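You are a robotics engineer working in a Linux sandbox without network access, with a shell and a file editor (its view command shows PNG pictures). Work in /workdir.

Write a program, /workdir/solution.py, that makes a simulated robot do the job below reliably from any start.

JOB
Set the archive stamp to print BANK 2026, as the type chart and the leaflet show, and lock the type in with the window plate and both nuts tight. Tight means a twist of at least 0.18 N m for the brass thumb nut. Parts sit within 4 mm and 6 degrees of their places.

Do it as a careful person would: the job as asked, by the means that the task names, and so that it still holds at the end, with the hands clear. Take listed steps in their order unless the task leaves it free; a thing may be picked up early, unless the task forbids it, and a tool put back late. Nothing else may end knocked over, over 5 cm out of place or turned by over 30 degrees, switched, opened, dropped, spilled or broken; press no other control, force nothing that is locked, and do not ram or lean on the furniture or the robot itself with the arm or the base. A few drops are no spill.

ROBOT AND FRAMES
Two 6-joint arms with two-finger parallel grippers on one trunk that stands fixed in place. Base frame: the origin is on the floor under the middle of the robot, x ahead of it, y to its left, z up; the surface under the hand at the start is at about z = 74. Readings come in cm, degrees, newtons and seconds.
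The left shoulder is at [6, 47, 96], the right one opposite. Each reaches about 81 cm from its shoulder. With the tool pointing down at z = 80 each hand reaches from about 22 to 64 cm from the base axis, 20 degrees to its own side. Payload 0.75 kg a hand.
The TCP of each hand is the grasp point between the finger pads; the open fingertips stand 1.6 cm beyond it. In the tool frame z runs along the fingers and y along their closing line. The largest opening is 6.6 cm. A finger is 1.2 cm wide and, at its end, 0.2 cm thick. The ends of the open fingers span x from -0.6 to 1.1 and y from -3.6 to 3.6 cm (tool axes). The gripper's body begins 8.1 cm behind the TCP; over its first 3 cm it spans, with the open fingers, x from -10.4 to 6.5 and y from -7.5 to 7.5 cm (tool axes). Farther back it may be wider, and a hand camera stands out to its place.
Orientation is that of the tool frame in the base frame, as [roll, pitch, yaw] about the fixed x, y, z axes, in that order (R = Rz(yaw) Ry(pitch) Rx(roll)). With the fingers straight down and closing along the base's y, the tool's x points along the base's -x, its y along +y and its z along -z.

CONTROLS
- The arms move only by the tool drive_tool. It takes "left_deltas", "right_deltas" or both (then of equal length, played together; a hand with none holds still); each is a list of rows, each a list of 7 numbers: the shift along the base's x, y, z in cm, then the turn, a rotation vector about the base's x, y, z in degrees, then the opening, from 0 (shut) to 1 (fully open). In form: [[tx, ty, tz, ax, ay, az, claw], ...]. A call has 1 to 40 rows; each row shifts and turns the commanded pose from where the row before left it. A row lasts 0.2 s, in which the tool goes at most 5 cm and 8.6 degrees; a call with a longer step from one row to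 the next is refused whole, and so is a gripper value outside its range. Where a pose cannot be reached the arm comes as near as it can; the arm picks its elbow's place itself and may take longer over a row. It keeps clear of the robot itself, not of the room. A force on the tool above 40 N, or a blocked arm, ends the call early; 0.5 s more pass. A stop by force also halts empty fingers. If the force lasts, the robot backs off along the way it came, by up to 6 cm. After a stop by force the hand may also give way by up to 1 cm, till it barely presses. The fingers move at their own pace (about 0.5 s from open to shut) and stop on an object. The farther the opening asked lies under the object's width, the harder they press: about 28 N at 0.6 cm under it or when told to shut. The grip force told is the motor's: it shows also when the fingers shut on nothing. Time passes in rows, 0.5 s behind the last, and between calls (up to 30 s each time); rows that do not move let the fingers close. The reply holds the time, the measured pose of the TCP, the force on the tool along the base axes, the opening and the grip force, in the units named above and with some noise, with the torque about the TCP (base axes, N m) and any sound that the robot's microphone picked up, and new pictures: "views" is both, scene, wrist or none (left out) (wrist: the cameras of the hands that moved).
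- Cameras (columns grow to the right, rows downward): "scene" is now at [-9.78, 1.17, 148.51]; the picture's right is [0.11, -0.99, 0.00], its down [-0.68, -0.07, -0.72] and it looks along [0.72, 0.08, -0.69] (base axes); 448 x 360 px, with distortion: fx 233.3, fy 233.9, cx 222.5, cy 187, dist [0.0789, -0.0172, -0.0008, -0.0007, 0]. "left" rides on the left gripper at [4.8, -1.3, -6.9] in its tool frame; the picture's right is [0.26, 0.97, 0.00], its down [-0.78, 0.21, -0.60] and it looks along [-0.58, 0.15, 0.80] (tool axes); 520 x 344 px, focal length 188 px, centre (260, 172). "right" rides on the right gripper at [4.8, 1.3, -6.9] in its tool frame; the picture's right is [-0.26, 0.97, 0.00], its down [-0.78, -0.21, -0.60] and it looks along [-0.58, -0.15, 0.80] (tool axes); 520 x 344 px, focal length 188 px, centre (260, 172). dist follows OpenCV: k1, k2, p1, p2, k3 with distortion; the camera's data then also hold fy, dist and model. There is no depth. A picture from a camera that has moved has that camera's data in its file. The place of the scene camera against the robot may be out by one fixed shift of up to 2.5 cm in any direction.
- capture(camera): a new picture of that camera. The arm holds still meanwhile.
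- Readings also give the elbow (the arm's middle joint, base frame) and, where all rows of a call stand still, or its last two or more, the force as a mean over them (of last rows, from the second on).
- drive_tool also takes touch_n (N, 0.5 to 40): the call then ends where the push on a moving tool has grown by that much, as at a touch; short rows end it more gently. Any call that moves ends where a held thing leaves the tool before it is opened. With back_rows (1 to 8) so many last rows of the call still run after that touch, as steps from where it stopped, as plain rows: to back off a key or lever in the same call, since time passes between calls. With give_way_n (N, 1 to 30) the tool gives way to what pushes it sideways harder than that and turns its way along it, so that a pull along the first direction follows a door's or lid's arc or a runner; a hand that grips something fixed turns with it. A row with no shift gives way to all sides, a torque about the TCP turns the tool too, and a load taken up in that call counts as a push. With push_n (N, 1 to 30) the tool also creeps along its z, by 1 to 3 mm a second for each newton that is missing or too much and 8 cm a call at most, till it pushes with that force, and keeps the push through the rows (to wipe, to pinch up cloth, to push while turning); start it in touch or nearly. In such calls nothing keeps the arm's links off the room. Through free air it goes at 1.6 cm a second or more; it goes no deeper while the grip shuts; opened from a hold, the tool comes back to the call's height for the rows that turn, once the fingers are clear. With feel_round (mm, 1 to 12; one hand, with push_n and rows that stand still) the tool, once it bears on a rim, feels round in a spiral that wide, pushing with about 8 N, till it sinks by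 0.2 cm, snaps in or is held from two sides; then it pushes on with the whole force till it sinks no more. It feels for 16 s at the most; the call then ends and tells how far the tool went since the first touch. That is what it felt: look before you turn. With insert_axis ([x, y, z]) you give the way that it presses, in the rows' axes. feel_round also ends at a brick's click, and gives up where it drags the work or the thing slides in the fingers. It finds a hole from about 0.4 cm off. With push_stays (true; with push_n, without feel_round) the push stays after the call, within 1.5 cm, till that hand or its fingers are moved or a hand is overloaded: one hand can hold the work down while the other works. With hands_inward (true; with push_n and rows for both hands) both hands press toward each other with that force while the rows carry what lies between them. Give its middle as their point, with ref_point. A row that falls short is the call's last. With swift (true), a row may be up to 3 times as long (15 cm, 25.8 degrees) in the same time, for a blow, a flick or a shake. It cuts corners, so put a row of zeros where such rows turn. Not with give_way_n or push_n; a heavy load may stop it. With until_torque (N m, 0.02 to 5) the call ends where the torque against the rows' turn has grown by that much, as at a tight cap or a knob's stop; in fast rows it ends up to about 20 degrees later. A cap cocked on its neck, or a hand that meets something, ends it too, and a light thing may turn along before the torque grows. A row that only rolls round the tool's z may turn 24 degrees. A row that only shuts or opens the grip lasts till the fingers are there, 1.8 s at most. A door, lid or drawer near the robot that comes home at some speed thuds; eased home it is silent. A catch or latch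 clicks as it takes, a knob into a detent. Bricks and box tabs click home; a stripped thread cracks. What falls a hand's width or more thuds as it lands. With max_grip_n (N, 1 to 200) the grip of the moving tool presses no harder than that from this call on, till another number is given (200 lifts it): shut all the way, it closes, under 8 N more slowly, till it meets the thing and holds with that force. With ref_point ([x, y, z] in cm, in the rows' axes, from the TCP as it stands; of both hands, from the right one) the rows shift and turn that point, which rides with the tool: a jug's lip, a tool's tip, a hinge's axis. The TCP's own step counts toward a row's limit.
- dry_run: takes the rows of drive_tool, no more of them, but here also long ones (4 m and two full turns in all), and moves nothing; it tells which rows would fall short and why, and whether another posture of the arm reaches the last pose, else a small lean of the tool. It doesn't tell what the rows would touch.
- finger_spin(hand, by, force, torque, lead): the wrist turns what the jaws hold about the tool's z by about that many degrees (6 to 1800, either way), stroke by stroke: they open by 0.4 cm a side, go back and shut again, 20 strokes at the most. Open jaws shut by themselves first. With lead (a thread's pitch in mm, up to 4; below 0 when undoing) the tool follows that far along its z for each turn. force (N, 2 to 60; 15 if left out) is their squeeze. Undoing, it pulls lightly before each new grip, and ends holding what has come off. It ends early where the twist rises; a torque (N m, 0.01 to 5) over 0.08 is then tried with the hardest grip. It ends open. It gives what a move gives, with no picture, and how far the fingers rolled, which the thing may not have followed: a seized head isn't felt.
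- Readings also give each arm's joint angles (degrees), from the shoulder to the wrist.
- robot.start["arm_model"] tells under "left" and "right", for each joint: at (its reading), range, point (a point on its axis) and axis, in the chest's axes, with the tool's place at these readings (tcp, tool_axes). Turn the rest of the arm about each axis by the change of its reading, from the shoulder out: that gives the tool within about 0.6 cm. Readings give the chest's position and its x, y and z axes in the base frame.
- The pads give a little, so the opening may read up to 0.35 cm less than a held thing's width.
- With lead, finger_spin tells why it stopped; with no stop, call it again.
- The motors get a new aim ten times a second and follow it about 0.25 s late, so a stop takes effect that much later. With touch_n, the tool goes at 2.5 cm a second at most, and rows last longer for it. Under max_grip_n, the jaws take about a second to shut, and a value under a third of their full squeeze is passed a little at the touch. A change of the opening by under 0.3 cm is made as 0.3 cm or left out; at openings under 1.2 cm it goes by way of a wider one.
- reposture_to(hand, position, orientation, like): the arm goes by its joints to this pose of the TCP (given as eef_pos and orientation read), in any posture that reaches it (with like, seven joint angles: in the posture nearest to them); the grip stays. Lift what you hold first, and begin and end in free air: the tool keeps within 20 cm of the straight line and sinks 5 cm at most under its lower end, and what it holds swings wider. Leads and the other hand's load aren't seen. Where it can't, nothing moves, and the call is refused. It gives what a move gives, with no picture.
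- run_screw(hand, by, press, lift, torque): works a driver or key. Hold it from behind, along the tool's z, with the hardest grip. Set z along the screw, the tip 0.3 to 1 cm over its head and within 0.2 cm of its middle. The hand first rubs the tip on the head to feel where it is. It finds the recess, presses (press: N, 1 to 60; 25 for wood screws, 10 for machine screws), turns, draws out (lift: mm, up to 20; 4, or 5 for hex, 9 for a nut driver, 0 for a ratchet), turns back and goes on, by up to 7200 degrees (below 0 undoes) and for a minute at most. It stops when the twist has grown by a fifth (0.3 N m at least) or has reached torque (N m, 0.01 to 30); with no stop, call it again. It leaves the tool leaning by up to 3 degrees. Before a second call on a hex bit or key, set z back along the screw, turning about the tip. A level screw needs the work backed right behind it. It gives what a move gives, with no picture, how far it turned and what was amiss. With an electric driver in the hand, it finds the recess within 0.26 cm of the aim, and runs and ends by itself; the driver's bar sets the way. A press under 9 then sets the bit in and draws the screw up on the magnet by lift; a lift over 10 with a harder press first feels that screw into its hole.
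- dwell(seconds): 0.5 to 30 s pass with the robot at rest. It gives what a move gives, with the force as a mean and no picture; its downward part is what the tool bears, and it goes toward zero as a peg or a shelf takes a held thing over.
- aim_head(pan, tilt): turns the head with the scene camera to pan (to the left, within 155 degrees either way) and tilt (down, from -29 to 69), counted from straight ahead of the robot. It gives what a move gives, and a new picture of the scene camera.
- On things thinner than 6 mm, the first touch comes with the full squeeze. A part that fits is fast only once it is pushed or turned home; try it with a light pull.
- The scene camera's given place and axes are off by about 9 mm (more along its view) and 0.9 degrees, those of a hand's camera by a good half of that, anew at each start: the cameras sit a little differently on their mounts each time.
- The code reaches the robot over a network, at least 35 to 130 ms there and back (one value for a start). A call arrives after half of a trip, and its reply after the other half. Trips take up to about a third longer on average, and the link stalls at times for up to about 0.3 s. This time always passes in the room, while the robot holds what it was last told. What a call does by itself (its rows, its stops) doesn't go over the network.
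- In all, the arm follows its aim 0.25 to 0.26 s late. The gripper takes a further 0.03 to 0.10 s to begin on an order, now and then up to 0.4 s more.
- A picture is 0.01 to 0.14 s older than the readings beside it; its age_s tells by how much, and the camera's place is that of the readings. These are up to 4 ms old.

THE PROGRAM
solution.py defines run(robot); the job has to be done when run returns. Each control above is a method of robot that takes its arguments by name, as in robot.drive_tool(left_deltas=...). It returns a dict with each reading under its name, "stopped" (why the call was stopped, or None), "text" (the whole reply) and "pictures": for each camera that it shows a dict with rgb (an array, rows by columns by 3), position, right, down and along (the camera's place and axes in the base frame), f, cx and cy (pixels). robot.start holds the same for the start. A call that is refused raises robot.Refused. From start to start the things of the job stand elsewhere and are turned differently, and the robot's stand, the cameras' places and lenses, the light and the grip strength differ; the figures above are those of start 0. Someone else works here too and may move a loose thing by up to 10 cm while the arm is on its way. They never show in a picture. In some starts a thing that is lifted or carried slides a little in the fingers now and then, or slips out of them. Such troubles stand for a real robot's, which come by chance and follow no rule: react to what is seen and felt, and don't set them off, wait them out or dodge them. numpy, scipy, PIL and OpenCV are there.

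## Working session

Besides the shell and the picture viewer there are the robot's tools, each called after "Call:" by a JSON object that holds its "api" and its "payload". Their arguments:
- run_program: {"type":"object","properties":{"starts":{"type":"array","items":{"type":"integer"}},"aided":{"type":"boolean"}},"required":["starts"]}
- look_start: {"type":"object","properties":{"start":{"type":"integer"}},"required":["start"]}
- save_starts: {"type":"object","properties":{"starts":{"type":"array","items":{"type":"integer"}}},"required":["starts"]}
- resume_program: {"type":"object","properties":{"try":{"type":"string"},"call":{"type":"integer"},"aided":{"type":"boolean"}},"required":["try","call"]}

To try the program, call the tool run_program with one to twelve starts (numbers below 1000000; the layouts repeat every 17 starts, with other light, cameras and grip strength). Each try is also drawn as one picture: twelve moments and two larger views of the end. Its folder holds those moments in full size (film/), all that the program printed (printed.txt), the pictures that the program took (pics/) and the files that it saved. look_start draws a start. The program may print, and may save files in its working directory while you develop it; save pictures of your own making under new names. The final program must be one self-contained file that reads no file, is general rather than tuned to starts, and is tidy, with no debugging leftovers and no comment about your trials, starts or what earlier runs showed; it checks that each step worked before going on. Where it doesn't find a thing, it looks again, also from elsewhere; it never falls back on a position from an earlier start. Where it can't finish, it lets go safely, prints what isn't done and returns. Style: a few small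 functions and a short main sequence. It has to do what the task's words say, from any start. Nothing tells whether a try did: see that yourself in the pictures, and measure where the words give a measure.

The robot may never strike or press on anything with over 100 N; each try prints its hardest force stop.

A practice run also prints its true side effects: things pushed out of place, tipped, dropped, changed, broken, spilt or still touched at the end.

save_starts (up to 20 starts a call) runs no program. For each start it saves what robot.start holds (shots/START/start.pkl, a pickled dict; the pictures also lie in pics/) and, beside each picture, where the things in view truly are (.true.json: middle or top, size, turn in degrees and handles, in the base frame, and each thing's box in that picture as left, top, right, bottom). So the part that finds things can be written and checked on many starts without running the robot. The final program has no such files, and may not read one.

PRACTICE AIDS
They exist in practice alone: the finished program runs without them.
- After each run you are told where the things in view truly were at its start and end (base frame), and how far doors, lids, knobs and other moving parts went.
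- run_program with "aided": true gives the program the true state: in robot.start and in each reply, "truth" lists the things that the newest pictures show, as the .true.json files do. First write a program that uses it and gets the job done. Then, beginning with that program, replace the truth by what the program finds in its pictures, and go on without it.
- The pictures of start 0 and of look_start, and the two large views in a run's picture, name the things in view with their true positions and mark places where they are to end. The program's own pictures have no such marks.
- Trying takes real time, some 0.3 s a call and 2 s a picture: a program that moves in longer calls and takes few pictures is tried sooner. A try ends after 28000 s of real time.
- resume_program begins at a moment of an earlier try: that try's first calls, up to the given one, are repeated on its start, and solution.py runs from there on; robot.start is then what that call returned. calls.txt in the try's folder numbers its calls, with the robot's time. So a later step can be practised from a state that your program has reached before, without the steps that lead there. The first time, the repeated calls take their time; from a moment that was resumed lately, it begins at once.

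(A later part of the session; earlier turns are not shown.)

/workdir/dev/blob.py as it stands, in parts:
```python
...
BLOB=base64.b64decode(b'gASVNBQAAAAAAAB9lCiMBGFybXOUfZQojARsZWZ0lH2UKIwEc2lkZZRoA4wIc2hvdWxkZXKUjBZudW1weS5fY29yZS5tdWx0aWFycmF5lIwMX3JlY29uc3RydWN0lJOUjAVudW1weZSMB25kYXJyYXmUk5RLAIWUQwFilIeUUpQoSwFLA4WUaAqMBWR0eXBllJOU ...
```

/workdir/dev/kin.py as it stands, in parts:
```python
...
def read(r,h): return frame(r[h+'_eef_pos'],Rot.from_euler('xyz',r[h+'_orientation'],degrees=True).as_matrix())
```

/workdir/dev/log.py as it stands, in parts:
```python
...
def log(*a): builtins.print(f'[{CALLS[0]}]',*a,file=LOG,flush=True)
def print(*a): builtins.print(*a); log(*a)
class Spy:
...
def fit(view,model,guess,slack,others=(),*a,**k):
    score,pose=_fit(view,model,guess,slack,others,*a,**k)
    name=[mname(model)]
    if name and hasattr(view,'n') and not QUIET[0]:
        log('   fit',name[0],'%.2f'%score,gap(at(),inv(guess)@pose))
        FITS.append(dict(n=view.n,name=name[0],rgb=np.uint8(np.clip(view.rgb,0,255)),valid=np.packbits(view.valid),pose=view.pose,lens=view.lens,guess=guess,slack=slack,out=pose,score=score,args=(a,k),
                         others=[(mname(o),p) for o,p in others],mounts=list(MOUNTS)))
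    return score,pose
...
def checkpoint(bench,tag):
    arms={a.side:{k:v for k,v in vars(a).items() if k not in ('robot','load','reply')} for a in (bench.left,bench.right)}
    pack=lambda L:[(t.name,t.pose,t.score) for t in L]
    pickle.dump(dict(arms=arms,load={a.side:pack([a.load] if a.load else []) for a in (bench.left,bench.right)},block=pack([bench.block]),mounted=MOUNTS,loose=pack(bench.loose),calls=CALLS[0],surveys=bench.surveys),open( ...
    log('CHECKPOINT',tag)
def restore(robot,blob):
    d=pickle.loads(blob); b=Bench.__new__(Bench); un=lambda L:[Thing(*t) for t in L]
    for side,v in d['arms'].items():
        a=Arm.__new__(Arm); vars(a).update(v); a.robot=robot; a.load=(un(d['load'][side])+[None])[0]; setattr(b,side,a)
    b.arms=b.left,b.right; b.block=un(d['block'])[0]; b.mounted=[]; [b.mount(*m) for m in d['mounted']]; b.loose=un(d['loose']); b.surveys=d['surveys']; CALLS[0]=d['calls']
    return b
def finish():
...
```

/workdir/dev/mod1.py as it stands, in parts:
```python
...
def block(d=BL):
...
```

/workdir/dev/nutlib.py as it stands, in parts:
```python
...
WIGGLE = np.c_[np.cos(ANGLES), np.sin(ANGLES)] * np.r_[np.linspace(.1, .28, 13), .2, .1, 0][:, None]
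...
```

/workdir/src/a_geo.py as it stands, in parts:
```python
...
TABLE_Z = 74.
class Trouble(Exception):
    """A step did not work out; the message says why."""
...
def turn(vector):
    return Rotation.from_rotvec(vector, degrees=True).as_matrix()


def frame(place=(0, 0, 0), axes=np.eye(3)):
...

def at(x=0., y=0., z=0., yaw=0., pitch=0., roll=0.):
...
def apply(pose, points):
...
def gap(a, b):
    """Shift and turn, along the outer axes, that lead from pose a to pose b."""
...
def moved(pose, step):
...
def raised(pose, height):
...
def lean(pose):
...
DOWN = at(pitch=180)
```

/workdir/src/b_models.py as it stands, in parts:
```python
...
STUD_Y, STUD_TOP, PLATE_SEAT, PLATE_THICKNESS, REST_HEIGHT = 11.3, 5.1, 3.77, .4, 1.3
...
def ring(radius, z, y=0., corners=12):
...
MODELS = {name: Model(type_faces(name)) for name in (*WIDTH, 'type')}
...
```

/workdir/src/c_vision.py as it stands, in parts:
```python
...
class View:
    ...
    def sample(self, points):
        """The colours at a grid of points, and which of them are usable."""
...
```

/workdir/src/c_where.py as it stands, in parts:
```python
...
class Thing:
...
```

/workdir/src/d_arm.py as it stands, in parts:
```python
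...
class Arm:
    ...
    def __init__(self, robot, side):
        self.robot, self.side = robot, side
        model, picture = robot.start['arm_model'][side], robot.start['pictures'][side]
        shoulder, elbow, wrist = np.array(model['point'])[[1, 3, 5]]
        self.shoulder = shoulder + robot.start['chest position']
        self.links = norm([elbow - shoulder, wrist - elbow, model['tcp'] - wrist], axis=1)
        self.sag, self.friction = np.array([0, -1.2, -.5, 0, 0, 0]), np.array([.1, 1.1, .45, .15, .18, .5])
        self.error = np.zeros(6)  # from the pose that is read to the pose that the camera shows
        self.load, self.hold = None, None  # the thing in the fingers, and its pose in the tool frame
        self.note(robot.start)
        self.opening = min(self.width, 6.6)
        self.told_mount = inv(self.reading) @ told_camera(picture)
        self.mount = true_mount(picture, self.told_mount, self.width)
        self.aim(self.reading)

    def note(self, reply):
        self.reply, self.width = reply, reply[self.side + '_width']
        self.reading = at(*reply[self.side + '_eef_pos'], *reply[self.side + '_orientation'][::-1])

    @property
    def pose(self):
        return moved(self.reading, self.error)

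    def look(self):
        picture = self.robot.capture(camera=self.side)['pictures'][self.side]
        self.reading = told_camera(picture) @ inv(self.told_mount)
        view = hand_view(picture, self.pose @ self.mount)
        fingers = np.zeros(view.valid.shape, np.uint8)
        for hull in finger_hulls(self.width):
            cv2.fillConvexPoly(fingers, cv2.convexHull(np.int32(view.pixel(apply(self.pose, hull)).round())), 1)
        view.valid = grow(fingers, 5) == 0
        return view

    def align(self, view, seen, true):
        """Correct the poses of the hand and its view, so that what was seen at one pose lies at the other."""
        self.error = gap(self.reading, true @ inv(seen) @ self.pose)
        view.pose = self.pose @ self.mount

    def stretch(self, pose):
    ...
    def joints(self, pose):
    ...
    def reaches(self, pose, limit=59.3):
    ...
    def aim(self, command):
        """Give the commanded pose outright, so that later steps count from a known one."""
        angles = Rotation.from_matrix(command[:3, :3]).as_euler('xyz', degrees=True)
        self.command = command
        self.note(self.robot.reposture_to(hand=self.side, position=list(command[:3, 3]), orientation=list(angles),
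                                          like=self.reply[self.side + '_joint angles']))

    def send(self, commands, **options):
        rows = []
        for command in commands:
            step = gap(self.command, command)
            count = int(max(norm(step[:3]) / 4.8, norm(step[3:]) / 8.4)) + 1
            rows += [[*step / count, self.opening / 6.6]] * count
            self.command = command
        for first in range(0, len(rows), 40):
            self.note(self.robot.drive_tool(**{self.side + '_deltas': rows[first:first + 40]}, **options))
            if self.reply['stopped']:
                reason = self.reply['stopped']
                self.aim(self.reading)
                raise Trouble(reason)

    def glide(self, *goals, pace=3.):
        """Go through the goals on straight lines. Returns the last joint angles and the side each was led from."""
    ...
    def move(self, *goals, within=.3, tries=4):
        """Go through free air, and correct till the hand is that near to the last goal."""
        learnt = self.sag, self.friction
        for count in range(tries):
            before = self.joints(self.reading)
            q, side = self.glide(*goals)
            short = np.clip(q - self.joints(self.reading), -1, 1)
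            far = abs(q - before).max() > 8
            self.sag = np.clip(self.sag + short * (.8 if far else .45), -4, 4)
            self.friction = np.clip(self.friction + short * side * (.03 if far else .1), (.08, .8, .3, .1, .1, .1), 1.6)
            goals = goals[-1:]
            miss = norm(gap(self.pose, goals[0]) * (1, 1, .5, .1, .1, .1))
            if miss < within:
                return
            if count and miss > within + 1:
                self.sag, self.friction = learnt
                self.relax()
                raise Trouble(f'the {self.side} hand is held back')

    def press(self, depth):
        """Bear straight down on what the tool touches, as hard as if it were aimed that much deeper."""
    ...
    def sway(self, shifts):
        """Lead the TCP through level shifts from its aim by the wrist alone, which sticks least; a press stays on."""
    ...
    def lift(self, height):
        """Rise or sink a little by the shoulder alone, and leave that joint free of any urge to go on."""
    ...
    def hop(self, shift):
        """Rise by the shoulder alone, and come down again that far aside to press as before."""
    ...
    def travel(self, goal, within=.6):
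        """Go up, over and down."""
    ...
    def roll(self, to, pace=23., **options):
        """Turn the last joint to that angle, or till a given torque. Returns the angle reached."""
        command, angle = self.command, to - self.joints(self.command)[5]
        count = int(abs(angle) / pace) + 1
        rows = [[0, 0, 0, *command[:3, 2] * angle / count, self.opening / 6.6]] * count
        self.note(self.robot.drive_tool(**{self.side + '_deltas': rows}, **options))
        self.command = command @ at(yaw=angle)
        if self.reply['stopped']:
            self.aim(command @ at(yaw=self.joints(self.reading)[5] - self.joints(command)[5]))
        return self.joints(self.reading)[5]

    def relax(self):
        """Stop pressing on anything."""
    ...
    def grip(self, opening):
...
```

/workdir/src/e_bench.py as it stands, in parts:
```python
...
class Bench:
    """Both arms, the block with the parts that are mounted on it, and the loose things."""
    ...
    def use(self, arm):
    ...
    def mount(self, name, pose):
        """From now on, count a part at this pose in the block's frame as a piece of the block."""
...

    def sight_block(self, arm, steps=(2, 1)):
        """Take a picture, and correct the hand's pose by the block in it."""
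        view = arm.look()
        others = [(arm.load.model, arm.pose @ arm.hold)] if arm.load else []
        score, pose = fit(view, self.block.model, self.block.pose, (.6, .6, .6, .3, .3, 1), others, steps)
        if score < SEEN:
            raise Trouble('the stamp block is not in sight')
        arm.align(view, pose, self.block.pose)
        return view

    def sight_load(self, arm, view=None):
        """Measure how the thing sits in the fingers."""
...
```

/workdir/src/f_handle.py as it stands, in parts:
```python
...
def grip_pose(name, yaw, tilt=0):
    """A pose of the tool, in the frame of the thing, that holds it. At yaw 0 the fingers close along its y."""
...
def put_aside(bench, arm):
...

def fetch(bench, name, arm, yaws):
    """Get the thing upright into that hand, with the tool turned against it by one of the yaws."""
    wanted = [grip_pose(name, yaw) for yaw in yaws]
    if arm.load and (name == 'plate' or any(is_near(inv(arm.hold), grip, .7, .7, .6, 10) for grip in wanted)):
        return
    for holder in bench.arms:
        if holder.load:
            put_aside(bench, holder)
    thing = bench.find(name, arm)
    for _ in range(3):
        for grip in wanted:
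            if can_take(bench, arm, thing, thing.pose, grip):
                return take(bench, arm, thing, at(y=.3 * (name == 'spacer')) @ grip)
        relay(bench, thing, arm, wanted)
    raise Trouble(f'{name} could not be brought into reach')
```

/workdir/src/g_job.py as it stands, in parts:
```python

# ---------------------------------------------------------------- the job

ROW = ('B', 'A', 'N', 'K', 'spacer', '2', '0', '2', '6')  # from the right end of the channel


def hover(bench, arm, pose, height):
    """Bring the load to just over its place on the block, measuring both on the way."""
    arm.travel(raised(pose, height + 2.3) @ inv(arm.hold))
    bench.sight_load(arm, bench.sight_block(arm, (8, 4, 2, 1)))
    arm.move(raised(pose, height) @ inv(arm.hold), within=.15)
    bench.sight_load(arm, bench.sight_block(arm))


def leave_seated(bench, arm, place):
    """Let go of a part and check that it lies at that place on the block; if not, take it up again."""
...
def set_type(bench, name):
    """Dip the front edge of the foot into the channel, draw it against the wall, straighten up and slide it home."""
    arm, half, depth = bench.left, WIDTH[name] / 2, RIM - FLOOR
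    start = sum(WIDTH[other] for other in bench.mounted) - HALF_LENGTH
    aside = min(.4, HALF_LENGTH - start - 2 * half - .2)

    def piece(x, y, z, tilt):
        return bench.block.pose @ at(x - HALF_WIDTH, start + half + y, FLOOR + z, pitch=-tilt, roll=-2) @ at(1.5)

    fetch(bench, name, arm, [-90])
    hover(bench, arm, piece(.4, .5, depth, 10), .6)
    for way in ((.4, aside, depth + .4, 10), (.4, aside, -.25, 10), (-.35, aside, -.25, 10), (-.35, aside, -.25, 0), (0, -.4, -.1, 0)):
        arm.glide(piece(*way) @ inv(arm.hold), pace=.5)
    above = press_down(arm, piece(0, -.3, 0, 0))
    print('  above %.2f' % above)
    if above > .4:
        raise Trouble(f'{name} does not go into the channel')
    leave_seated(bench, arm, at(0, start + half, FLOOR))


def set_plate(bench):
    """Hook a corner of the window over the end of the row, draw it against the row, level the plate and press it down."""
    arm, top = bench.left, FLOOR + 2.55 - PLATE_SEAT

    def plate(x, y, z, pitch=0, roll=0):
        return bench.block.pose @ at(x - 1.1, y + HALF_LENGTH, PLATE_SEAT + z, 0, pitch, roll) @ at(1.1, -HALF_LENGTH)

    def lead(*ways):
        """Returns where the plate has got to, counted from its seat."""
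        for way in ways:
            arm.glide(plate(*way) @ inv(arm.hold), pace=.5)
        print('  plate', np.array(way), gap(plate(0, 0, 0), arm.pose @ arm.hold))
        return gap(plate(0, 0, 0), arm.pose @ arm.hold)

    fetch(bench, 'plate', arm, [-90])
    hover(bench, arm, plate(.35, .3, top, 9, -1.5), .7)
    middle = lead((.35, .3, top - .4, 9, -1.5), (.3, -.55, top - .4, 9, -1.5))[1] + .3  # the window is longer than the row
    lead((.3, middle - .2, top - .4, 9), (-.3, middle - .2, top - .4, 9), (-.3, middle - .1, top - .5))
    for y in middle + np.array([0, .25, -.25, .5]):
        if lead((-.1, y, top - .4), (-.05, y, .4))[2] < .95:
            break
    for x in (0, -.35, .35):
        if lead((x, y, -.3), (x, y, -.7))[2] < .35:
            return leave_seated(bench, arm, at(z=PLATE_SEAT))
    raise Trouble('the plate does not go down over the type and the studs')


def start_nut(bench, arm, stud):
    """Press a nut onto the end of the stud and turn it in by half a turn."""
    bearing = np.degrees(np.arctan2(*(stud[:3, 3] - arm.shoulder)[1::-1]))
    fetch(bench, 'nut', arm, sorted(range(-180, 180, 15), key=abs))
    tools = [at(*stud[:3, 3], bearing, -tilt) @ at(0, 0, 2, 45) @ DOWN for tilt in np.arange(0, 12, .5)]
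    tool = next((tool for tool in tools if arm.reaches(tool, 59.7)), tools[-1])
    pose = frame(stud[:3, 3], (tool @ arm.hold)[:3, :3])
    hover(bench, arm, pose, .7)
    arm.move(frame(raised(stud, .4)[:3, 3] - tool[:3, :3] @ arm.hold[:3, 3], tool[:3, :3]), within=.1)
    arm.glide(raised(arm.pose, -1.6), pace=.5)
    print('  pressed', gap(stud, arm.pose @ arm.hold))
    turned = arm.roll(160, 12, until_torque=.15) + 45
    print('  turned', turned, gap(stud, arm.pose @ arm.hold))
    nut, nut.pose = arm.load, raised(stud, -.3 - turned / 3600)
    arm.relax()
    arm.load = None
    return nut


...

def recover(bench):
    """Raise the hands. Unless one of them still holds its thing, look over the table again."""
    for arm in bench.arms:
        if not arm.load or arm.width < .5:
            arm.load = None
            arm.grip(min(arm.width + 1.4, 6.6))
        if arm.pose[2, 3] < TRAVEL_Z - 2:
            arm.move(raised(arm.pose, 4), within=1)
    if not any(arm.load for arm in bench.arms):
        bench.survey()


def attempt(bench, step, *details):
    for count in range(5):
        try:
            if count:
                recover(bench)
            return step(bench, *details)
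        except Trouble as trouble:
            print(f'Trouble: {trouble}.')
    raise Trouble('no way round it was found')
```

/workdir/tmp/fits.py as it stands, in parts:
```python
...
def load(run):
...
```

```bash
cd /workdir && for f in dev/log.py dev/r1.py dev/nutlib.py dev/r11.py dev/r12.py dev/r13.py tmp/ph.py; do echo "#### $f"; cat $f; done
```

```text
#### dev/log.py


# ======== DEV ========
import pickle, time, os, builtins, traceback
np.set_printoptions(precision=2,suppress=True,linewidth=250,formatter={'float':'{:.2f}'.format})
exec(open('/workdir/dev/show.py').read()) if False else None
LOG=open('dev.txt','w'); FITS=[]; NPIC=[0]; CALLS=[0]; TRUTH={}; QUIET=[0]
def log(*a): builtins.print(f'[{CALLS[0]}]',*a,file=LOG,flush=True)
def print(*a): builtins.print(*a); log(*a)
class Spy:
    def __init__(s,r): s._r=r; s.start=r.start; s.Refused=r.Refused
    def __getattr__(s,n):
        f=getattr(s._r,n)
        def g(**k):
            r=f(**k); CALLS[0]+=1
            if r.get('truth'): TRUTH['now']=r['truth']
            if r.get('stopped') or 'sound' in r['text']: log(n,'STOPPED',r.get('stopped'),r['text'].split('head pan')[-1][18:300].replace('\n',' | '))
            return r
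        return g
def wrap(cls,name,after):
    f=getattr(cls,name)
    def g(s,*a,**k):
        r=f(s,*a,**k); after(s,r,*a,**k); return r
    setattr(cls,name,g)
wrap(Arm,'glide',lambda s,r,*g,**k: log(' ',s.side[0],'to',g[-1][:3,3],'off',-gap(s.pose,g[-1]),'w',s.width,'sag',s.sag,'fr',s.friction))
wrap(Arm,'align',lambda s,r,*a: log('   error',s.side[0],s.error))
wrap(Arm,'grip',lambda s,r,o: log('   grip',o,s.width))
wrap(Arm,'roll',lambda s,r,to,*a,**k: log('   roll',to,k,'-> %.1f'%r,'Tz',s.reply[s.side+'_torque'][2],'w',s.width,s.pose[:3,3]))
def _looked(s,v):
    NPIC[0]+=1; v.n=CALLS[0]
wrap(Arm,'look',_looked)
MOUNTS=[]
wrap(Bench,'mount',lambda s,r,n,p: MOUNTS.append((n,p)))
def mname(o): return ([n for n,m in MODELS.items() if m is o]+['block'])[0]
_fit=fit
def fit(view,model,guess,slack,others=(),*a,**k):
    score,pose=_fit(view,model,guess,slack,others,*a,**k)
    name=[mname(model)]
    if name and hasattr(view,'n') and not QUIET[0]:
        log('   fit',name[0],'%.2f'%score,gap(at(),inv(guess)@pose))
        FITS.append(dict(n=view.n,name=name[0],rgb=np.uint8(np.clip(view.rgb,0,255)),valid=np.packbits(view.valid),pose=view.pose,lens=view.lens,guess=guess,slack=slack,out=pose,score=score,args=(a,k),
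                         others=[(mname(o),p) for o,p in others],mounts=list(MOUNTS)))
    return score,pose
_recognise=recognise
def recognise(*a,**k):
    QUIET[0]+=1; t=_recognise(*a,**k); QUIET[0]-=1
    log('   recognise',t.name,'%.2f'%t.score,t.pose[:3,3],'%.0f'%heading(t.pose)); return t
_find_things=find_things
def find_things(views):
    pickle.dump([(np.uint8(np.clip(v.rgb,0,255)),v.valid,v.pose,v.lens) for v in views],open(f'survey{CALLS[0]}.pkl','wb'))
    return _find_things(views)
def checkpoint(bench,tag):
    arms={a.side:{k:v for k,v in vars(a).items() if k not in ('robot','load','reply')} for a in (bench.left,bench.right)}
    pack=lambda L:[(t.name,t.pose,t.score) for t in L]
    pickle.dump(dict(arms=arms,load={a.side:pack([a.load] if a.load else []) for a in (bench.left,bench.right)},block=pack([bench.block]),mounted=MOUNTS,loose=pack(bench.loose),calls=CALLS[0],surveys=bench.surveys),open(f'state_{tag}.pkl','wb'))
    log('CHECKPOINT',tag)
def restore(robot,blob):
    d=pickle.loads(blob); b=Bench.__new__(Bench); un=lambda L:[Thing(*t) for t in L]
    for side,v in d['arms'].items():
        a=Arm.__new__(Arm); vars(a).update(v); a.robot=robot; a.load=(un(d['load'][side])+[None])[0]; setattr(b,side,a)
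    b.arms=b.left,b.right; b.block=un(d['block'])[0]; b.mounted=[]; [b.mount(*m) for m in d['mounted']]; b.loose=un(d['loose']); b.surveys=d['surveys']; CALLS[0]=d['calls']
    return b
def finish():
    pickle.dump(FITS,open('fits.pkl','wb')); print('cpu %.0f s, pictures'%time.process_time(),NPIC[0])
#### dev/r1.py
def truth(arm,y):
    if 'now' not in TRUTH: return
    arm.look()
    t=min((t for t in TRUTH['now'] if 'nut' in t['name']),key=lambda t:abs(t['centre'][1]-y)+abs(t['centre'][0]-45)); print('   true',t['centre'],t['yaw'],t['tilt'],t['foot_top_z'])
def nut_test(bench,arm,side):
    stud=bench.block.pose@at(0,side*STUD_Y,STUD_TOP)
    nut=start_nut(bench,arm,stud); truth(arm,stud[1,3])
    for k in range(9):
        regrip_nut(bench,arm,nut)
        q=arm.roll(160,23 if k<4 else 10,until_torque=.15); print('stroke',k,q,arm.reply[arm.side+'_torque'],gap(nut.pose,arm.pose)[:3]); truth(arm,stud[1,3])
        nut.pose=raised(nut.pose,-(q+160)/3600)
        if q<150: break
    regrip_nut(bench,arm,nut,-45)
    checkpoint(bench,'seat%d'%side)
    arm.grip(3.8); arm.move(raised(arm.pose,5),within=1)
def run(robot):
    robot=Spy(robot)
    try:
        bench=Bench(robot); bench.survey(); checkpoint(bench,'0')
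        print(' '.join('%s:%.2f'%(t.name,t.score) for t in bench.loose))
        for k,name in enumerate(ROW):
            attempt(bench,set_type,name); checkpoint(bench,k+1)
        attempt(bench,set_plate); checkpoint(bench,'p')
        nut_test(bench,bench.right,-1); checkpoint(bench,'n')
        nut_test(bench,bench.left,1)
    except Exception: print(traceback.format_exc())
    finish()
#### dev/nutlib.py
def truth(arm,y):
    if 'now' not in TRUTH: return
    arm.look()
    t=min((t for t in TRUTH['now'] if 'nut' in t['name']),key=lambda t:abs(t['centre'][1]-y)+abs(t['centre'][0]-45)); b=[t for t in TRUTH['now'] if 'block' in t['name']]
    print('   true',t['centre'],t['yaw'],t['tilt'],t['foot_top_z'],[(t['centre'],t['yaw'],t['tilt']) for t in b])
def slant(arm,stud):
    bearing = np.degrees(np.arctan2(*(stud[:3, 3] - arm.shoulder)[1::-1]))
    tilt=next((tilt for tilt in np.arange(0, 14, .5) if arm.reaches(at(*stud[:3, 3], bearing, -tilt) @ at(z=2.5) @ DOWN, LIMIT)),14)
    return bearing,tilt
def over(bench,arm,stud):
    bench.use(arm)
    b,t=slant(arm,stud); arm.travel(at(*stud[:3,3]+(0,0,5),b,-t-3)@DOWN); bench.sight_block(arm,(8,4,2,1))
    b,t=slant(arm,stud); print('lean',t)
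    global grip_pose
    g=grip_pose; grip_pose=lambda n,y,tt=-t: g(n,y,tt); err=arm.error
    fetch(bench, 'nut', arm, sorted(range(-180, 180, 15), key=abs)); grip_pose=g; arm.error=err
    tool=at(*stud[:3, 3], b, -t)@DOWN
    pose = frame(stud[:3, 3], (tool @ arm.hold)[:3, :3])
    arm.aim(arm.command)
    hover(bench, arm, pose, .8)

ANGLES = np.radians(np.arange(45, 721, 45))
WIGGLE = np.c_[np.cos(ANGLES), np.sin(ANGLES)] * np.r_[np.linspace(.1, .28, 13), .2, .1, 0][:, None]
def play(arm):
    """How far the tool follows when it is led to and fro along its closing line."""
    across, places = .7 * arm.pose[:2, 1], []
    for way in (1, -2, 2, -1):
        arm.sway(np.outer((.35, .7, 1), way * across))
        places.append(arm.pose[:2, 3])
    print('  play',norm(places[1] - places[0]),norm(places[2] - places[1]))
    return norm(places[2] - places[1])
def find_hole(arm,stud):
    def place(): return gap(stud, arm.pose @ arm.hold)[:3]
    arm.glide(at(*-place()) @ arm.pose, pace=.3); arm.press(.8)
    for aim in np.array([(0,0),(0,0),(0,0),(.2,0),(-.2,0),(0,.2),(0,-.2),(0,0),(.35,0),(-.35,0)]) @ arm.pose[:2,:2].T:
        landing = place(); print('  land',aim,landing)
        if landing[2] > .25:
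            arm.press(.5)
        elif norm(landing[:2] - aim) < .22:
            arm.sway(WIGGLE); print('   ->',place())
            if place()[2] < max(landing[2] - .18, -.35) and play(arm) < .4:
                return True
        arm.hop(aim - landing[:2])
LIMIT=58.7
#### dev/r11.py
def run(robot):
    robot=Spy(robot)
    try:
        bench=restore(robot,BLOB); side=SIDE; arm=bench.right if side<0 else bench.left
        stud=bench.block.pose@at(0,side*STUD_Y,STUD_TOP)
        if not arm.load: over(bench,arm,stud); checkpoint(bench,'over')
        def place(): return (arm.pose @ arm.hold)[:3,3] - stud[:3,3]
        if not find_hole(arm,stud): raise Trouble('no')
        print(place()); print(arm.roll(160,12,until_torque=.15),place()); truth(arm,stud[1,3]); arm.relax(); checkpoint(bench,'on')
        arm.roll(0) if False else None
        for k in range(2):
            r=robot.finger_spin(hand=arm.side,by=1200,force=20,torque=.3,lead=1.0); arm.note(r)
            print(r['time'],place(),r['stopped'],r['text'].split('head pan')[-1][18:600],r[arm.side+'_joint angles']); truth(arm,stud[1,3])
    except Exception: print(traceback.format_exc())
    finish()
SIDE=-1
#### dev/r12.py
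def run(robot):
    robot=Spy(robot)
    try:
        bench=restore(robot,BLOB); side=SIDE; arm=bench.right if side<0 else bench.left
        stud=bench.block.pose@at(0,side*STUD_Y,STUD_TOP)
        nut=arm.load; arm.load=None; nut.pose=raised(stud,-.35)
        tips=apply(bench.block.pose,(0,side*STUD_Y,PLATE_SEAT+PLATE_THICKNESS+.3))
        def err(): return tips-apply(arm.pose,(0,0,1.6))
        for k in range(9):
            e0=err(); arm.grip(3.8); e1=err(); arm.roll(-160); e2=err()
            view = arm.look()
            score, seen = fit(view, nut.model, nut.pose, (.3, .3, .02, .3, .3, .1), [bench.block.body])
            arm.align(view, frame(seen[:3, 3]), frame(nut.pose[:3, 3]))
            print(k,'end',e0,'open',e1,'back',e2,'seen %.2f'%score,err())
            for j in range(4):
                if abs(err()[2])>.18: arm.lift(err()[2]); print('    lift',err())
                elif norm(err()[:2])>.15: arm.sway([err()[:2]]*2); print('    sway',err())
            arm.grip(0); e3=err()
            if k==5: checkpoint(bench,'late')
            q=arm.roll(160,23 if k<4 else 10,until_torque=.15); print('    shut',e3,arm.width,'q %.0f'%q,arm.reply[arm.side+'_torque'][2]); nut.pose=raised(nut.pose,-(q+160)/3600)
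            if q<150: break
        truth(arm,stud[1,3]); checkpoint(bench,'seat')
    except Exception: print(traceback.format_exc())
    finish()
SIDE=-1
#### dev/r13.py
def run(robot):
    robot=Spy(robot)
    try:
        bench=restore(robot,BLOB); side=SIDE; arm=bench.right if side<0 else bench.left
        def yaw():
            arm.look(); return min((t for t in TRUTH['now'] if 'nut' in t['name']),key=lambda t:abs(t['centre'][1]-10-side*11.3)+abs(t['centre'][0]-45))['yaw']
        arm.grip(3.8); arm.roll(-20); arm.grip(0); print('start',yaw(),arm.reply[arm.side+'_grasp_force'])
        for c in [-26,-35,-50,-40,-34]+list(range(-30,0,3))+list(range(0,60,6)):
            q=arm.roll(c,3); print(c,'q %.1f'%q,'lead %.1f'%(c-q),'Tz',arm.reply[arm.side+'_torque'][2],'yaw',yaw(),arm.width,arm.reply['text'].split('head pan')[-1][18:100].replace('\n','|'))
    except Exception: print(traceback.format_exc())
    finish()
SIDE=-1
#### tmp/ph.py
exec(open('tmp/fits.py').read().split('if __name__')[0])
for run in sys.argv[1:]:
    F=load(run)
    for n in sorted({f['n'] for f in F if f['name']=='plate' and any(g['n']==f['n'] and g['name']=='block' and not g['others'] for g in F)}):
        b=[g for g in F if g['n']==n and g['name']=='block'][0]; v=b['view']; out=[]
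        for h in (-.4,-.2,0,.2,.4,.6,.9,1.33):
            m=Model(b['model'].faces+placed(MODELS['plate'].faces,at(z=PLATE_SEAT+h)))
            sc,p=fit(v,m,b['guess'],(.6,.6,.6,.3,.3,1),(),(2,1)); sc2,p2=fit(v,m,b['guess'],(.6,.6,.6,.3,.3,1),(),(1,),start=p,recolour=False)
            out.append((sc,sc2))
        print(run,n,np.round(np.array(out).T,3).tolist())
```

```bash
cd /workdir && ls runs | tail -8 && cat runs/039*/printed.txt | cut -c1-150 && grep -h STOPPED runs/03[5-9]*/dev.txt | cut -c1-260 | tail -12 && cat runs/038*/printed.txt | cut -c1-170
```

```text
032_start1
033_start1
034_start1
035_start1
036_start1
037_start1
038_start1
039_start1
start 115.0 32.7
-26 q -24.8 lead -1.2 Tz -0.18 yaw 116.0 2.43 ]
-35 q -34.0 lead -1.0 Tz -0.17 yaw 125.0 2.43 ]
-50 q -49.4 lead -0.6 Tz -0.11 yaw 140.0 2.43 ]
-40 q -40.7 lead 0.7 Tz 0.15 yaw 132.0 2.43 ]
-34 q -34.7 lead 0.7 Tz 0.17 yaw 126.0 2.43 ]
-30 q -30.9 lead 0.9 Tz 0.16 yaw 122.0 2.43 ]
-27 q -28.1 lead 1.1 Tz 0.26 yaw 120.0 2.43 ]
-24 q -25.1 lead 1.1 Tz 0.27 yaw 117.0 2.43 ]
-21 q -22.3 lead 1.3 Tz 0.19 yaw 115.0 2.43 ]
-18 q -19.4 lead 1.4 Tz 0.36 yaw 112.0 2.43 ]
-15 q -16.6 lead 1.6 Tz 0.4 yaw 110.0 2.43 ]
-12 q -13.8 lead 1.8 Tz 0.49 yaw 108.0 2.43 ]
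-9 q -10.8 lead 1.8 Tz 0.45 yaw 107.0 2.43 ]
-6 q -7.8 lead 1.8 Tz 0.47 yaw 106.0 2.46 ]
-3 q -4.8 lead 1.8 Tz 0.37 yaw 106.0 2.46 ]
0 q -0.9 lead 0.9 Tz 0.12 yaw 106.0 2.5 ]
6 q 5.0 lead 1.0 Tz 0.25 yaw 106.0 2.5 ]
12 q 11.4 lead 0.6 Tz 0.08 yaw 106.0 2.46 ]
18 q 16.5 lead 1.5 Tz 0.27 yaw 106.0 2.43 ]
24 q 22.3 lead 1.7 Tz 0.36 yaw 105.0 2.46 ]
30 q 28.6 lead 1.4 Tz 0.29 yaw 105.0 2.5 ]
36 q 35.4 lead 0.6 Tz 0.07 yaw 105.0 2.43 ]
42 q 41.0 lead 1.0 Tz 0.22 yaw 105.0 2.4 ]
48 q 46.9 lead 1.1 Tz 0.24 yaw 104.0 2.37 ]
Traceback (most recent call last):
  File "solution.py", line 1183, in run
    q=arm.roll(c,3); print(c,'q %.1f'%q,'lead %.1f'%(c-q),'Tz',arm.reply[arm.side+'_torque'][2],'yaw',yaw(),arm.width,arm.reply['text'].split('head pa
                                                                                                      ~~~^^
  File "solution.py", line 1180, in yaw
    arm.look(); return min((t for t in TRUTH['now'] if 'nut' in t['name']),key=lambda t:abs(t['centre'][1]-10-side*11.3)+abs(t['centre'][0]-45))['yaw'
                       ~~~^^^^^^^^^^^^^^^^^^^^^^^^^^^^^^^^^^^^^^^^^^^^^^^^^^^^^^^^^^^^^^^^^^^^^^^^^^^^^^^^^^^^^^^^^^^^^^^^^^^^^^^^^^^^^^^^^^^^^^
ValueError: min() iterable argument is empty

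cpu 1 s, pictures 26
[456] drive_tool STOPPED stopped in row 15 (right hand): the held thing left the tool; the commanded pose is now the measured one ] | stopped in row 15 (right hand): the held thing left the tool; the commanded pose is now the measured one
[356] finger_spin STOPPED the arm has no room for the strokes ] | fingers rolled: 3.0 | strokes: 3 | stopped: the arm has no room for the strokes
[358] finger_spin STOPPED the arm has no room for the strokes ] | fingers rolled: 3.0 | strokes: 3 | stopped: the arm has no room for the strokes
[380] drive_tool STOPPED stopped in row 12 (right hand): the held thing left the tool; the commanded pose is now the measured one ] | stopped in row 12 (right hand): the held thing left the tool; the commanded pose is now the measured one
[402] drive_tool STOPPED stopped in row 4 (right hand): the torque grew by the amount asked; the commanded pose is now the measured one ] | stopped in row 4 (right hand): the torque grew by the amount asked; the commanded pose is now the measured one
[457] drive_tool STOPPED stopped in row 3 (right hand): the held thing left the tool; the commanded pose is now the measured one ] | stopped in row 3 (right hand): the held thing left the tool; the commanded pose is now the measured one
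0 end [-0.02 -0.18 -0.24] open [-0.02 -0.20 -0.24] back [0.06 -0.12 -0.18] seen 0.64 [-0.02 -0.11 -0.22]
    lift [-0.10 -0.13 0.04]
    sway [0.05 -0.01 -0.07]
    shut [0.02 0.01 -0.08] 2.43 q 159 -0.02
1 end [-0.06 0.01 -0.11] open [0.02 -0.02 -0.17] back [0.04 -0.04 -0.14] seen 0.67 [0.05 -0.09 -0.19]
    lift [0.07 -0.04 0.13]
    shut [0.03 -0.02 0.12] 2.43 q 159 0.02
2 end [-0.03 -0.01 0.11] open [-0.02 -0.00 0.10] back [0.15 0.02 0.11] seen 0.61 [0.16 -0.04 0.05]
    sway [-0.01 0.01 0.07]
    shut [-0.04 0.03 0.07] 2.4 q 159 0.07
3 end [0.02 0.03 0.02] open [-0.00 0.03 -0.00] back [-0.09 0.04 -0.09] seen 0.56 [-0.10 -0.06 -0.16]
    shut [-0.09 -0.01 -0.04] 2.43 q 159 0.07
4 end [-0.04 -0.09 -0.13] open [-0.08 -0.07 -0.14] back [-0.11 0.01 -0.13] seen 0.57 [-0.13 -0.06 -0.21]
    lift [-0.05 0.09 0.38]
    lift [-0.12 0.03 0.10]
    shut [-0.03 0.03 0.22] 2.4 q 160 0.04
5 end [0.03 -0.03 -0.02] open [-0.02 0.02 -0.02] back [-0.12 -0.02 -0.17] seen 0.54 [-0.14 -0.10 -0.24]
    lift [-0.05 0.04 0.18]
    lift [-0.05 -0.01 0.04]
    shut [-0.04 0.01 0.05] 2.4 q 160 0.07
6 end [-0.01 -0.04 -0.13] open [-0.02 -0.05 -0.12] back [-0.14 -0.09 -0.29] seen 0.55 [-0.15 -0.16 -0.32]
    lift [-0.15 -0.07 -0.12]
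    sway [-0.15 -0.07 -0.05]
    sway [0.15 0.16 0.17]
    sway [0.17 0.06 0.15]
    shut [0.14 0.09 0.14] 2.5 q -131 0.13
   true [44.9, -1.4, 78.7] 115.0 0 [78.2, 79.3] [([44.9, 9.9, 76.6], -90.0, 0)]
cpu 1 s, pictures 8
```

```bash
cd /workdir && rm -rf src_v2 && cp -r src src_v2 && python - <<'EOF'
import re
def sub(path, old, new, count=1):
    s=open(path).read(); assert old in s, (path, old); open(path,'w').write(s.replace(old,new,count))

# ---- arm
sub('src/d_arm.py', '''    @property
    def pose(self):
        return moved(self.reading, self.error)
''', '''    @property
    def pose(self):
        return moved(self.reading, self.error)

    @property
    def twist(self):
        return self.joints(self.reading)[5]

    def offset(self, pose):
        """From the origin of that pose to that of the load."""
        return gap(pose, self.pose @ self.hold)[:3]
''')
sub('src/d_arm.py', '''        self.command = command
        self.note(self.robot.reposture_to(hand=self.side, position=list(command[:3, 3]), orientation=list(angles),
                                          like=self.reply[self.side + '_joint angles']))
''', '''        try:
            self.note(self.robot.reposture_to(hand=self.side, position=list(command[:3, 3]), orientation=list(angles),
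                                              like=self.reply[self.side + '_joint angles']))
            self.command = command
        except self.robot.Refused:
            pass  # the earlier command stands
''')
sub('src/d_arm.py', '''        self.opening = min(self.width, 6.6)
''', '''        self.command, self.opening = self.reading, min(self.width, 6.6)
''')
sub('src/d_arm.py', '''                reason = self.reply['stopped']
                self.aim(self.reading)
''', '''                reason, self.command = self.reply['stopped'], self.reading
                self.aim(self.reading)
''')
sub('src/d_arm.py', '''            if count and miss > within + 1:
''', '''            if count and miss > within + 1 or count > 2 and norm(gap(self.pose, goals[0])[:3]) > max(.5, 2 * within):
''')
sub('src/d_arm.py', '''        """Turn the last joint to that angle, or till a given torque. Returns the angle reached."""
''', '''        """Turn the last joint to that angle. Returns whether a torque stopped it before."""
''')
sub('src/d_arm.py', '''        self.command = command @ at(yaw=angle)
        if self.reply['stopped']:
            self.aim(command @ at(yaw=self.joints(self.reading)[5] - self.joints(command)[5]))
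        return self.joints(self.reading)[5]
''', '''        reason = self.reply['stopped'] or ''
        self.command = self.reading if reason else command @ at(yaw=angle)
        if reason:
            self.aim(command @ at(yaw=self.twist - self.joints(command)[5]))
        return 'torque' in reason
''')

# ---- bench
sub('src/e_bench.py', '''    def sight_block(self, arm, steps=(2, 1)):
        """Take a picture, and correct the hand's pose by the block in it."""
        view = arm.look()
        others = [(arm.load.model, arm.pose @ arm.hold)] if arm.load else []
        score, pose = fit(view, self.block.model, self.block.pose, (.6, .6, .6, .3, .3, 1), others, steps)
''', '''    def sight_block(self, arm, anew=False):
        """Take a picture, and correct the hand's pose by the block in it."""
        view = arm.look()
        others = [(arm.load.model, arm.pose @ arm.hold)] if arm.load else []
        slack, steps = ((.6, .6, .6, .3, .3, 1), (8, 4, 2, 1)) if anew else ((.4, .1, .4, .3, .3, 1), (2, 1))
        score, pose = fit(view, self.block.model, self.block.pose, slack, others, steps)
''')

# ---- handle
sub('src/f_handle.py', '''def fetch(bench, name, arm, yaws):
    """Get the thing upright into that hand, with the tool turned against it by one of the yaws."""
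    wanted = [grip_pose(name, yaw) for yaw in yaws]
''', '''def fetch(bench, name, arm, yaws, tilt=0):
    """Get the thing into that hand, with the tool turned against it by one of the yaws and by the tilt."""
    wanted = [grip_pose(name, yaw, tilt) for yaw in yaws]
''')

# ---- job
s=open('src/g_job.py').read()
head=s[:s.index('def start_nut')]; tail=s[s.index('def recover'):]
open('src/g_job.py','w').write(head.rstrip()+'\n')
sub('src/g_job.py','# ---------------------------------------------------------------- the job','# ---------------------------------------------------------------- the type and the plate')
sub('src/g_job.py','''

def hover(bench, arm, pose, height):
    """Bring the load to just over its place on the block, measuring both on the way."""
    arm.travel(raised(pose, height + 2.3) @ inv(arm.hold))
    bench.sight_load(arm, bench.sight_block(arm, (8, 4, 2, 1)))
    arm.move(raised(pose, height) @ inv(arm.hold), within=.15)
''','''WIGGLE = np.array([size * np.array([np.cos(i * np.pi / 4), np.sin(i * np.pi / 4)])
                   for i, size in enumerate([*np.linspace(.1, .28, 13), .2, .1, 0], 1)])


def hover(bench, arm, pose, height, before=0):
    """Bring the load to just over its place on the block. Measure both there, and first from higher and further right."""
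    high = raised(pose, height + 2.3)
    arm.travel(at(y=-before) @ high @ inv(arm.hold))
    bench.sight_load(arm, bench.sight_block(arm, anew=True))
    arm.move(*[goal @ inv(arm.hold) for goal in [high] * bool(before) + [raised(pose, height)]], within=.15)
''')
sub('src/g_job.py','''    hover(bench, arm, piece(.4, .5, depth, 10), .6)
''','''    hover(bench, arm, piece(.4, .5, depth, 10), .6, before=4)
''')
sub('src/g_job.py','''    for x in (0, -.35, .35):
        if lead((x, y, -.3), (x, y, -.7))[2] < .35:
            return leave_seated(bench, arm, at(z=PLATE_SEAT))
''','''    for size in (1, 1.5, 2, 2):
        lead((0, y, 0))
        arm.press(.8)
        arm.sway(WIGGLE * size)
        print('  wiggled', arm.offset(plate(0, 0, 0)))
        if size > 1 and arm.offset(plate(0, 0, 0))[2] < .22:
            return leave_seated(bench, arm, at(z=PLATE_SEAT))
''')

open('src/h_nut.py','w').write('''

# ---------------------------------------------------------------- the nuts

PITCH, NUT_SEAT = .1, TABLE_Z + PLATE_SEAT + PLATE_THICKNESS


def leaning(arm, stud):
    """The most nearly upright pose of the tool on a stud that the arm reaches with ease."""
    bearing = np.degrees(np.arctan2(*(stud[:3, 3] - arm.shoulder)[1::-1]))
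    poses = [at(*stud[:3, 3], bearing, -tilt) @ DOWN for tilt in np.arange(0, 14, .5)]
    return next((pose for pose in poses if arm.reaches(pose @ at(z=-2.5), 58.7)), poses[-1])


def nut_on(bench, arm, stud):
    """Look at a stud with the empty hand. Returns the nut on it, if there is one."""
    bench.use(arm).travel(leaning(arm, raised(stud, 5)))
    view = bench.sight_block(arm, anew=True)
    red, _, blue = np.median(view.sample(apply(stud, ring(.8, .4))[None])[0][0], 0)
    print('  brass', red / blue)
    if red > 1.6 * blue:
        _, pose = fit(view, MODELS['nut'], raised(stud, -.6), (.1, .1, .4, .3, .3, .1), [bench.block.body])
        return Thing('nut', at(*stud[:2, 3], pose[2, 3]))


def play(arm):
    """How far the tool follows when it is led to and fro along its closing line."""
    across, places = .7 * arm.pose[:2, 1], []
    for way in (1, -2, 2, -1):
        arm.sway(np.outer((.35, .7, 1), way * across))
        places.append(arm.pose[:2, 3])
    print('  play', norm(places[2] - places[1]))
    return norm(places[2] - places[1])


def find_hole(arm, stud):
    """Set the nut down on the end of the stud at one place after another, till it sinks and is held from the sides."""
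    arm.glide(at(*-arm.offset(stud)) @ arm.pose, pace=.3)
    arm.press(.8)
    for aim in np.array([(0, 0)] * 3 + [(.2, 0), (-.2, 0), (0, .2), (0, -.2), (0, 0), (.35, 0), (-.35, 0)]) @ arm.pose[:2, :2].T:
        landing = arm.offset(stud)
        print('  land', aim, landing)
        if landing[2] > .25:
            arm.press(.5)
        elif norm(landing[:2] - aim) < .22:
            arm.sway(WIGGLE)
            print('   ->', arm.offset(stud))
            if arm.offset(stud)[2] < max(landing[2] - .18, -.35) and play(arm) < .4:
                return
        arm.hop(aim - landing[:2])
    raise Trouble('the nut does not go onto the stud')


def start_nut(bench, arm, stud):
    """Fetch a nut, press it onto the stud and turn it in by half a turn."""
    error, tool = arm.error, leaning(arm, stud)
    fetch(bench, 'nut', arm, sorted(range(-180, 180, 15), key=abs), -lean(tool))
    arm.error = error
    arm.aim(arm.command)
    hover(bench, arm, frame(stud[:3, 3], (tool @ arm.hold)[:3, :3]), .8)
    find_hole(arm, stud)
    before = arm.offset(stud)
    arm.roll(160, 12, until_torque=.15)
    print('  turned', arm.twist, before, arm.offset(stud))
    if arm.width < 2:
        raise Trouble('the nut has left the fingers')
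    arm.relax()
    arm.load = None
    return Thing('nut', at(*stud[:2, 3], stud[2, 3] - .35))


def regrip_nut(bench, arm, nut, angle):
    """Open the fingers, turn them back to that angle and shut them round the nut, just clear of the plate."""
    arm.grip(3.8)
    arm.roll(angle)
    view = arm.look()
    score, seen = fit(view, nut.model, nut.pose, (.3, .3, .02, .3, .3, .1), [bench.block.body])
    if score < .35:
        raise Trouble('the nut is not on its stud')
    arm.align(view, frame(seen[:3, 3]), frame(nut.pose[:3, 3]))
    for _ in range(4):
        x, y, z = (*nut.pose[:2, 3], NUT_SEAT + .3) - apply(arm.pose, (0, 0, 1.6))
        if abs(z) > .18:
            arm.lift(z)
        elif np.hypot(x, y) > .15:
            arm.sway([(x, y)] * 2)
    arm.grip(0)
    print('  nut %.2f' % score, gap(nut.pose, seen)[:3], (*nut.pose[:2, 3], NUT_SEAT + .3) - apply(arm.pose, (0, 0, 1.6)), arm.width)


def tighten_nut(bench, arm, nut):
    """Run the nut down stroke by stroke till it bears on the plate; then turn on slowly to well over the torque asked."""
    for _ in range(12):
        regrip_nut(bench, arm, nut, -160)
        height = max(nut.pose[2, 3] - NUT_SEAT, 0)
        bears = arm.roll(160, 23 if height > .25 else 10, until_torque=.15)
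        print('  stroke', bears, arm.twist, height, arm.reply[arm.side + '_torque'][2], arm.reply[arm.side + '_grasp_force'])
        nut.pose = raised(nut.pose, -min((arm.twist + 160) / 360 * PITCH, height))
        for torque in (.28, .22) * bears:
            regrip_nut(bench, arm, nut, -45)
            if arm.roll(-15, 3, until_torque=torque):
                print('  tight', torque, arm.twist)
                return
    raise Trouble('the nut does not get tight')


def set_nut(bench, arm, side):
    stud = bench.block.pose @ at(0, side * STUD_Y, STUD_TOP)
    nut = None if arm.load else nut_on(bench, arm, stud)
    if nut:
        arm.opening = 3.8
        arm.move(at(*stud[:2, 3], NUT_SEAT + .6) @ frame(axes=leaning(arm, stud)[:3, :3]) @ at(z=-1.6), within=.2)
    tighten_nut(bench, arm, nut or start_nut(bench, arm, stud))
    arm.grip(3.8)
    arm.move(raised(arm.pose, 4), within=1)
    nut = nut_on(bench, arm, stud)
    print('  NUT', nut and nut.pose[2, 3] - NUT_SEAT)
    if not nut or nut.pose[2, 3] > NUT_SEAT + .3:
        raise Trouble('the nut does not sit on the plate')
    bench.mount('nut', at(0, side * STUD_Y, NUT_SEAT - TABLE_Z))
''')
open('src/i_main.py','w').write('''

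# ---------------------------------------------------------------- the job

'''+tail+'''

def clear_hands(bench):
    """Put down what the hands still hold, and draw them back."""
    for arm in bench.arms:
        for action in (lambda: arm.load and put_aside(bench, arm), lambda: arm.grip(6.6), arm.park):
            try:
                action()
            except Trouble as trouble:
                print(f'Trouble: {trouble}.')


def run(robot):
    bench = Bench(robot)
    steps = [('finding the parts', Bench.survey), *((f'setting {name}', set_type, name) for name in ROW),
             ('the plate', set_plate), ('the right nut', set_nut, bench.right, -1), ('the left nut', set_nut, bench.left, 1)]
    while steps and attempt(bench, *steps[0][1:]):
        del steps[0]
    clear_hands(bench)
    print('Not done: ' + ', '.join(step[0] for step in steps) + '.' if steps else 'The stamp is set and locked.')
''')
sub('src/i_main.py','''            return step(bench, *details)
        except Trouble as trouble:
            print(f'Trouble: {trouble}.')
    raise Trouble('no way round it was found')
''','''            step(bench, *details)
            return True
        except Trouble as trouble:
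            print(f'Trouble: {trouble}.')
    return False
''')
sub('src/i_main.py','''def attempt(bench, step, *details):
''','''def attempt(bench, step, *details):
    """Do a step, with several goes if need be. Returns whether it is done."""
''')
sub('dev/log.py',"""'-> %.1f'%r,""","""'->',r,'%.1f'%s.twist,""")
EOF
cat > dev/r1.py <<'EOF'
_attempt=attempt
NAMES=['0',*'123456789','p','n','m']
def attempt(bench,step,*a):
    r=_attempt(bench,step,*a)
    if r:
        if step is Bench.survey: print(' '.join('%s:%.2f'%(t.name,t.score) for t in bench.loose))
        checkpoint(bench,NAMES[len(bench.mounted)])
    return r
_run=run
def run(robot):
    try: _run(Spy(robot))
    except Exception: print(traceback.format_exc())
    finish()
EOF
cat > dev/r2.py <<'EOF'
NAMES=['0',*'123456789','p','n','m']
def run(robot):
    robot=Spy(robot)
    try:
        bench=restore(robot,BLOB)
        for a in bench.arms: a.note(robot.start)
        steps=[*((set_type,name) for name in ROW),(set_plate,),(set_nut,bench.right,-1),(set_nut,bench.left,1)]
        for step in steps[len(bench.mounted):]:
            if not attempt(bench,*step): print('GAVE UP'); break
            checkpoint(bench,NAMES[len(bench.mounted)])
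        clear_hands(bench)
    except Exception: print(traceback.format_exc())
    finish()
EOF
./res.sh 022_start10 9 dev/r2.py; python - <<'EOF'
import pickle
d=pickle.load(open('/workdir/shots/0/start.pkl','rb')); print(d.keys())
EOF
```

```text
resume at call 371
dict_keys(['stopped', 'text', 'time', 'left_eef_pos', 'left_orientation', 'left_ft_force', 'left_torque', 'left_width', 'left_grasp_force', 'left_joint angles', 'left_elbow', 'right_eef_pos', 'right_orientation', 'right_ft_force', 'right_torque', 'right_width', 'right_grasp_force', 'right_joint angles', 'right_elbow', 'chest position', 'chest axes', 'head pan, tilt', 'pictures', 'arm_model'])
```

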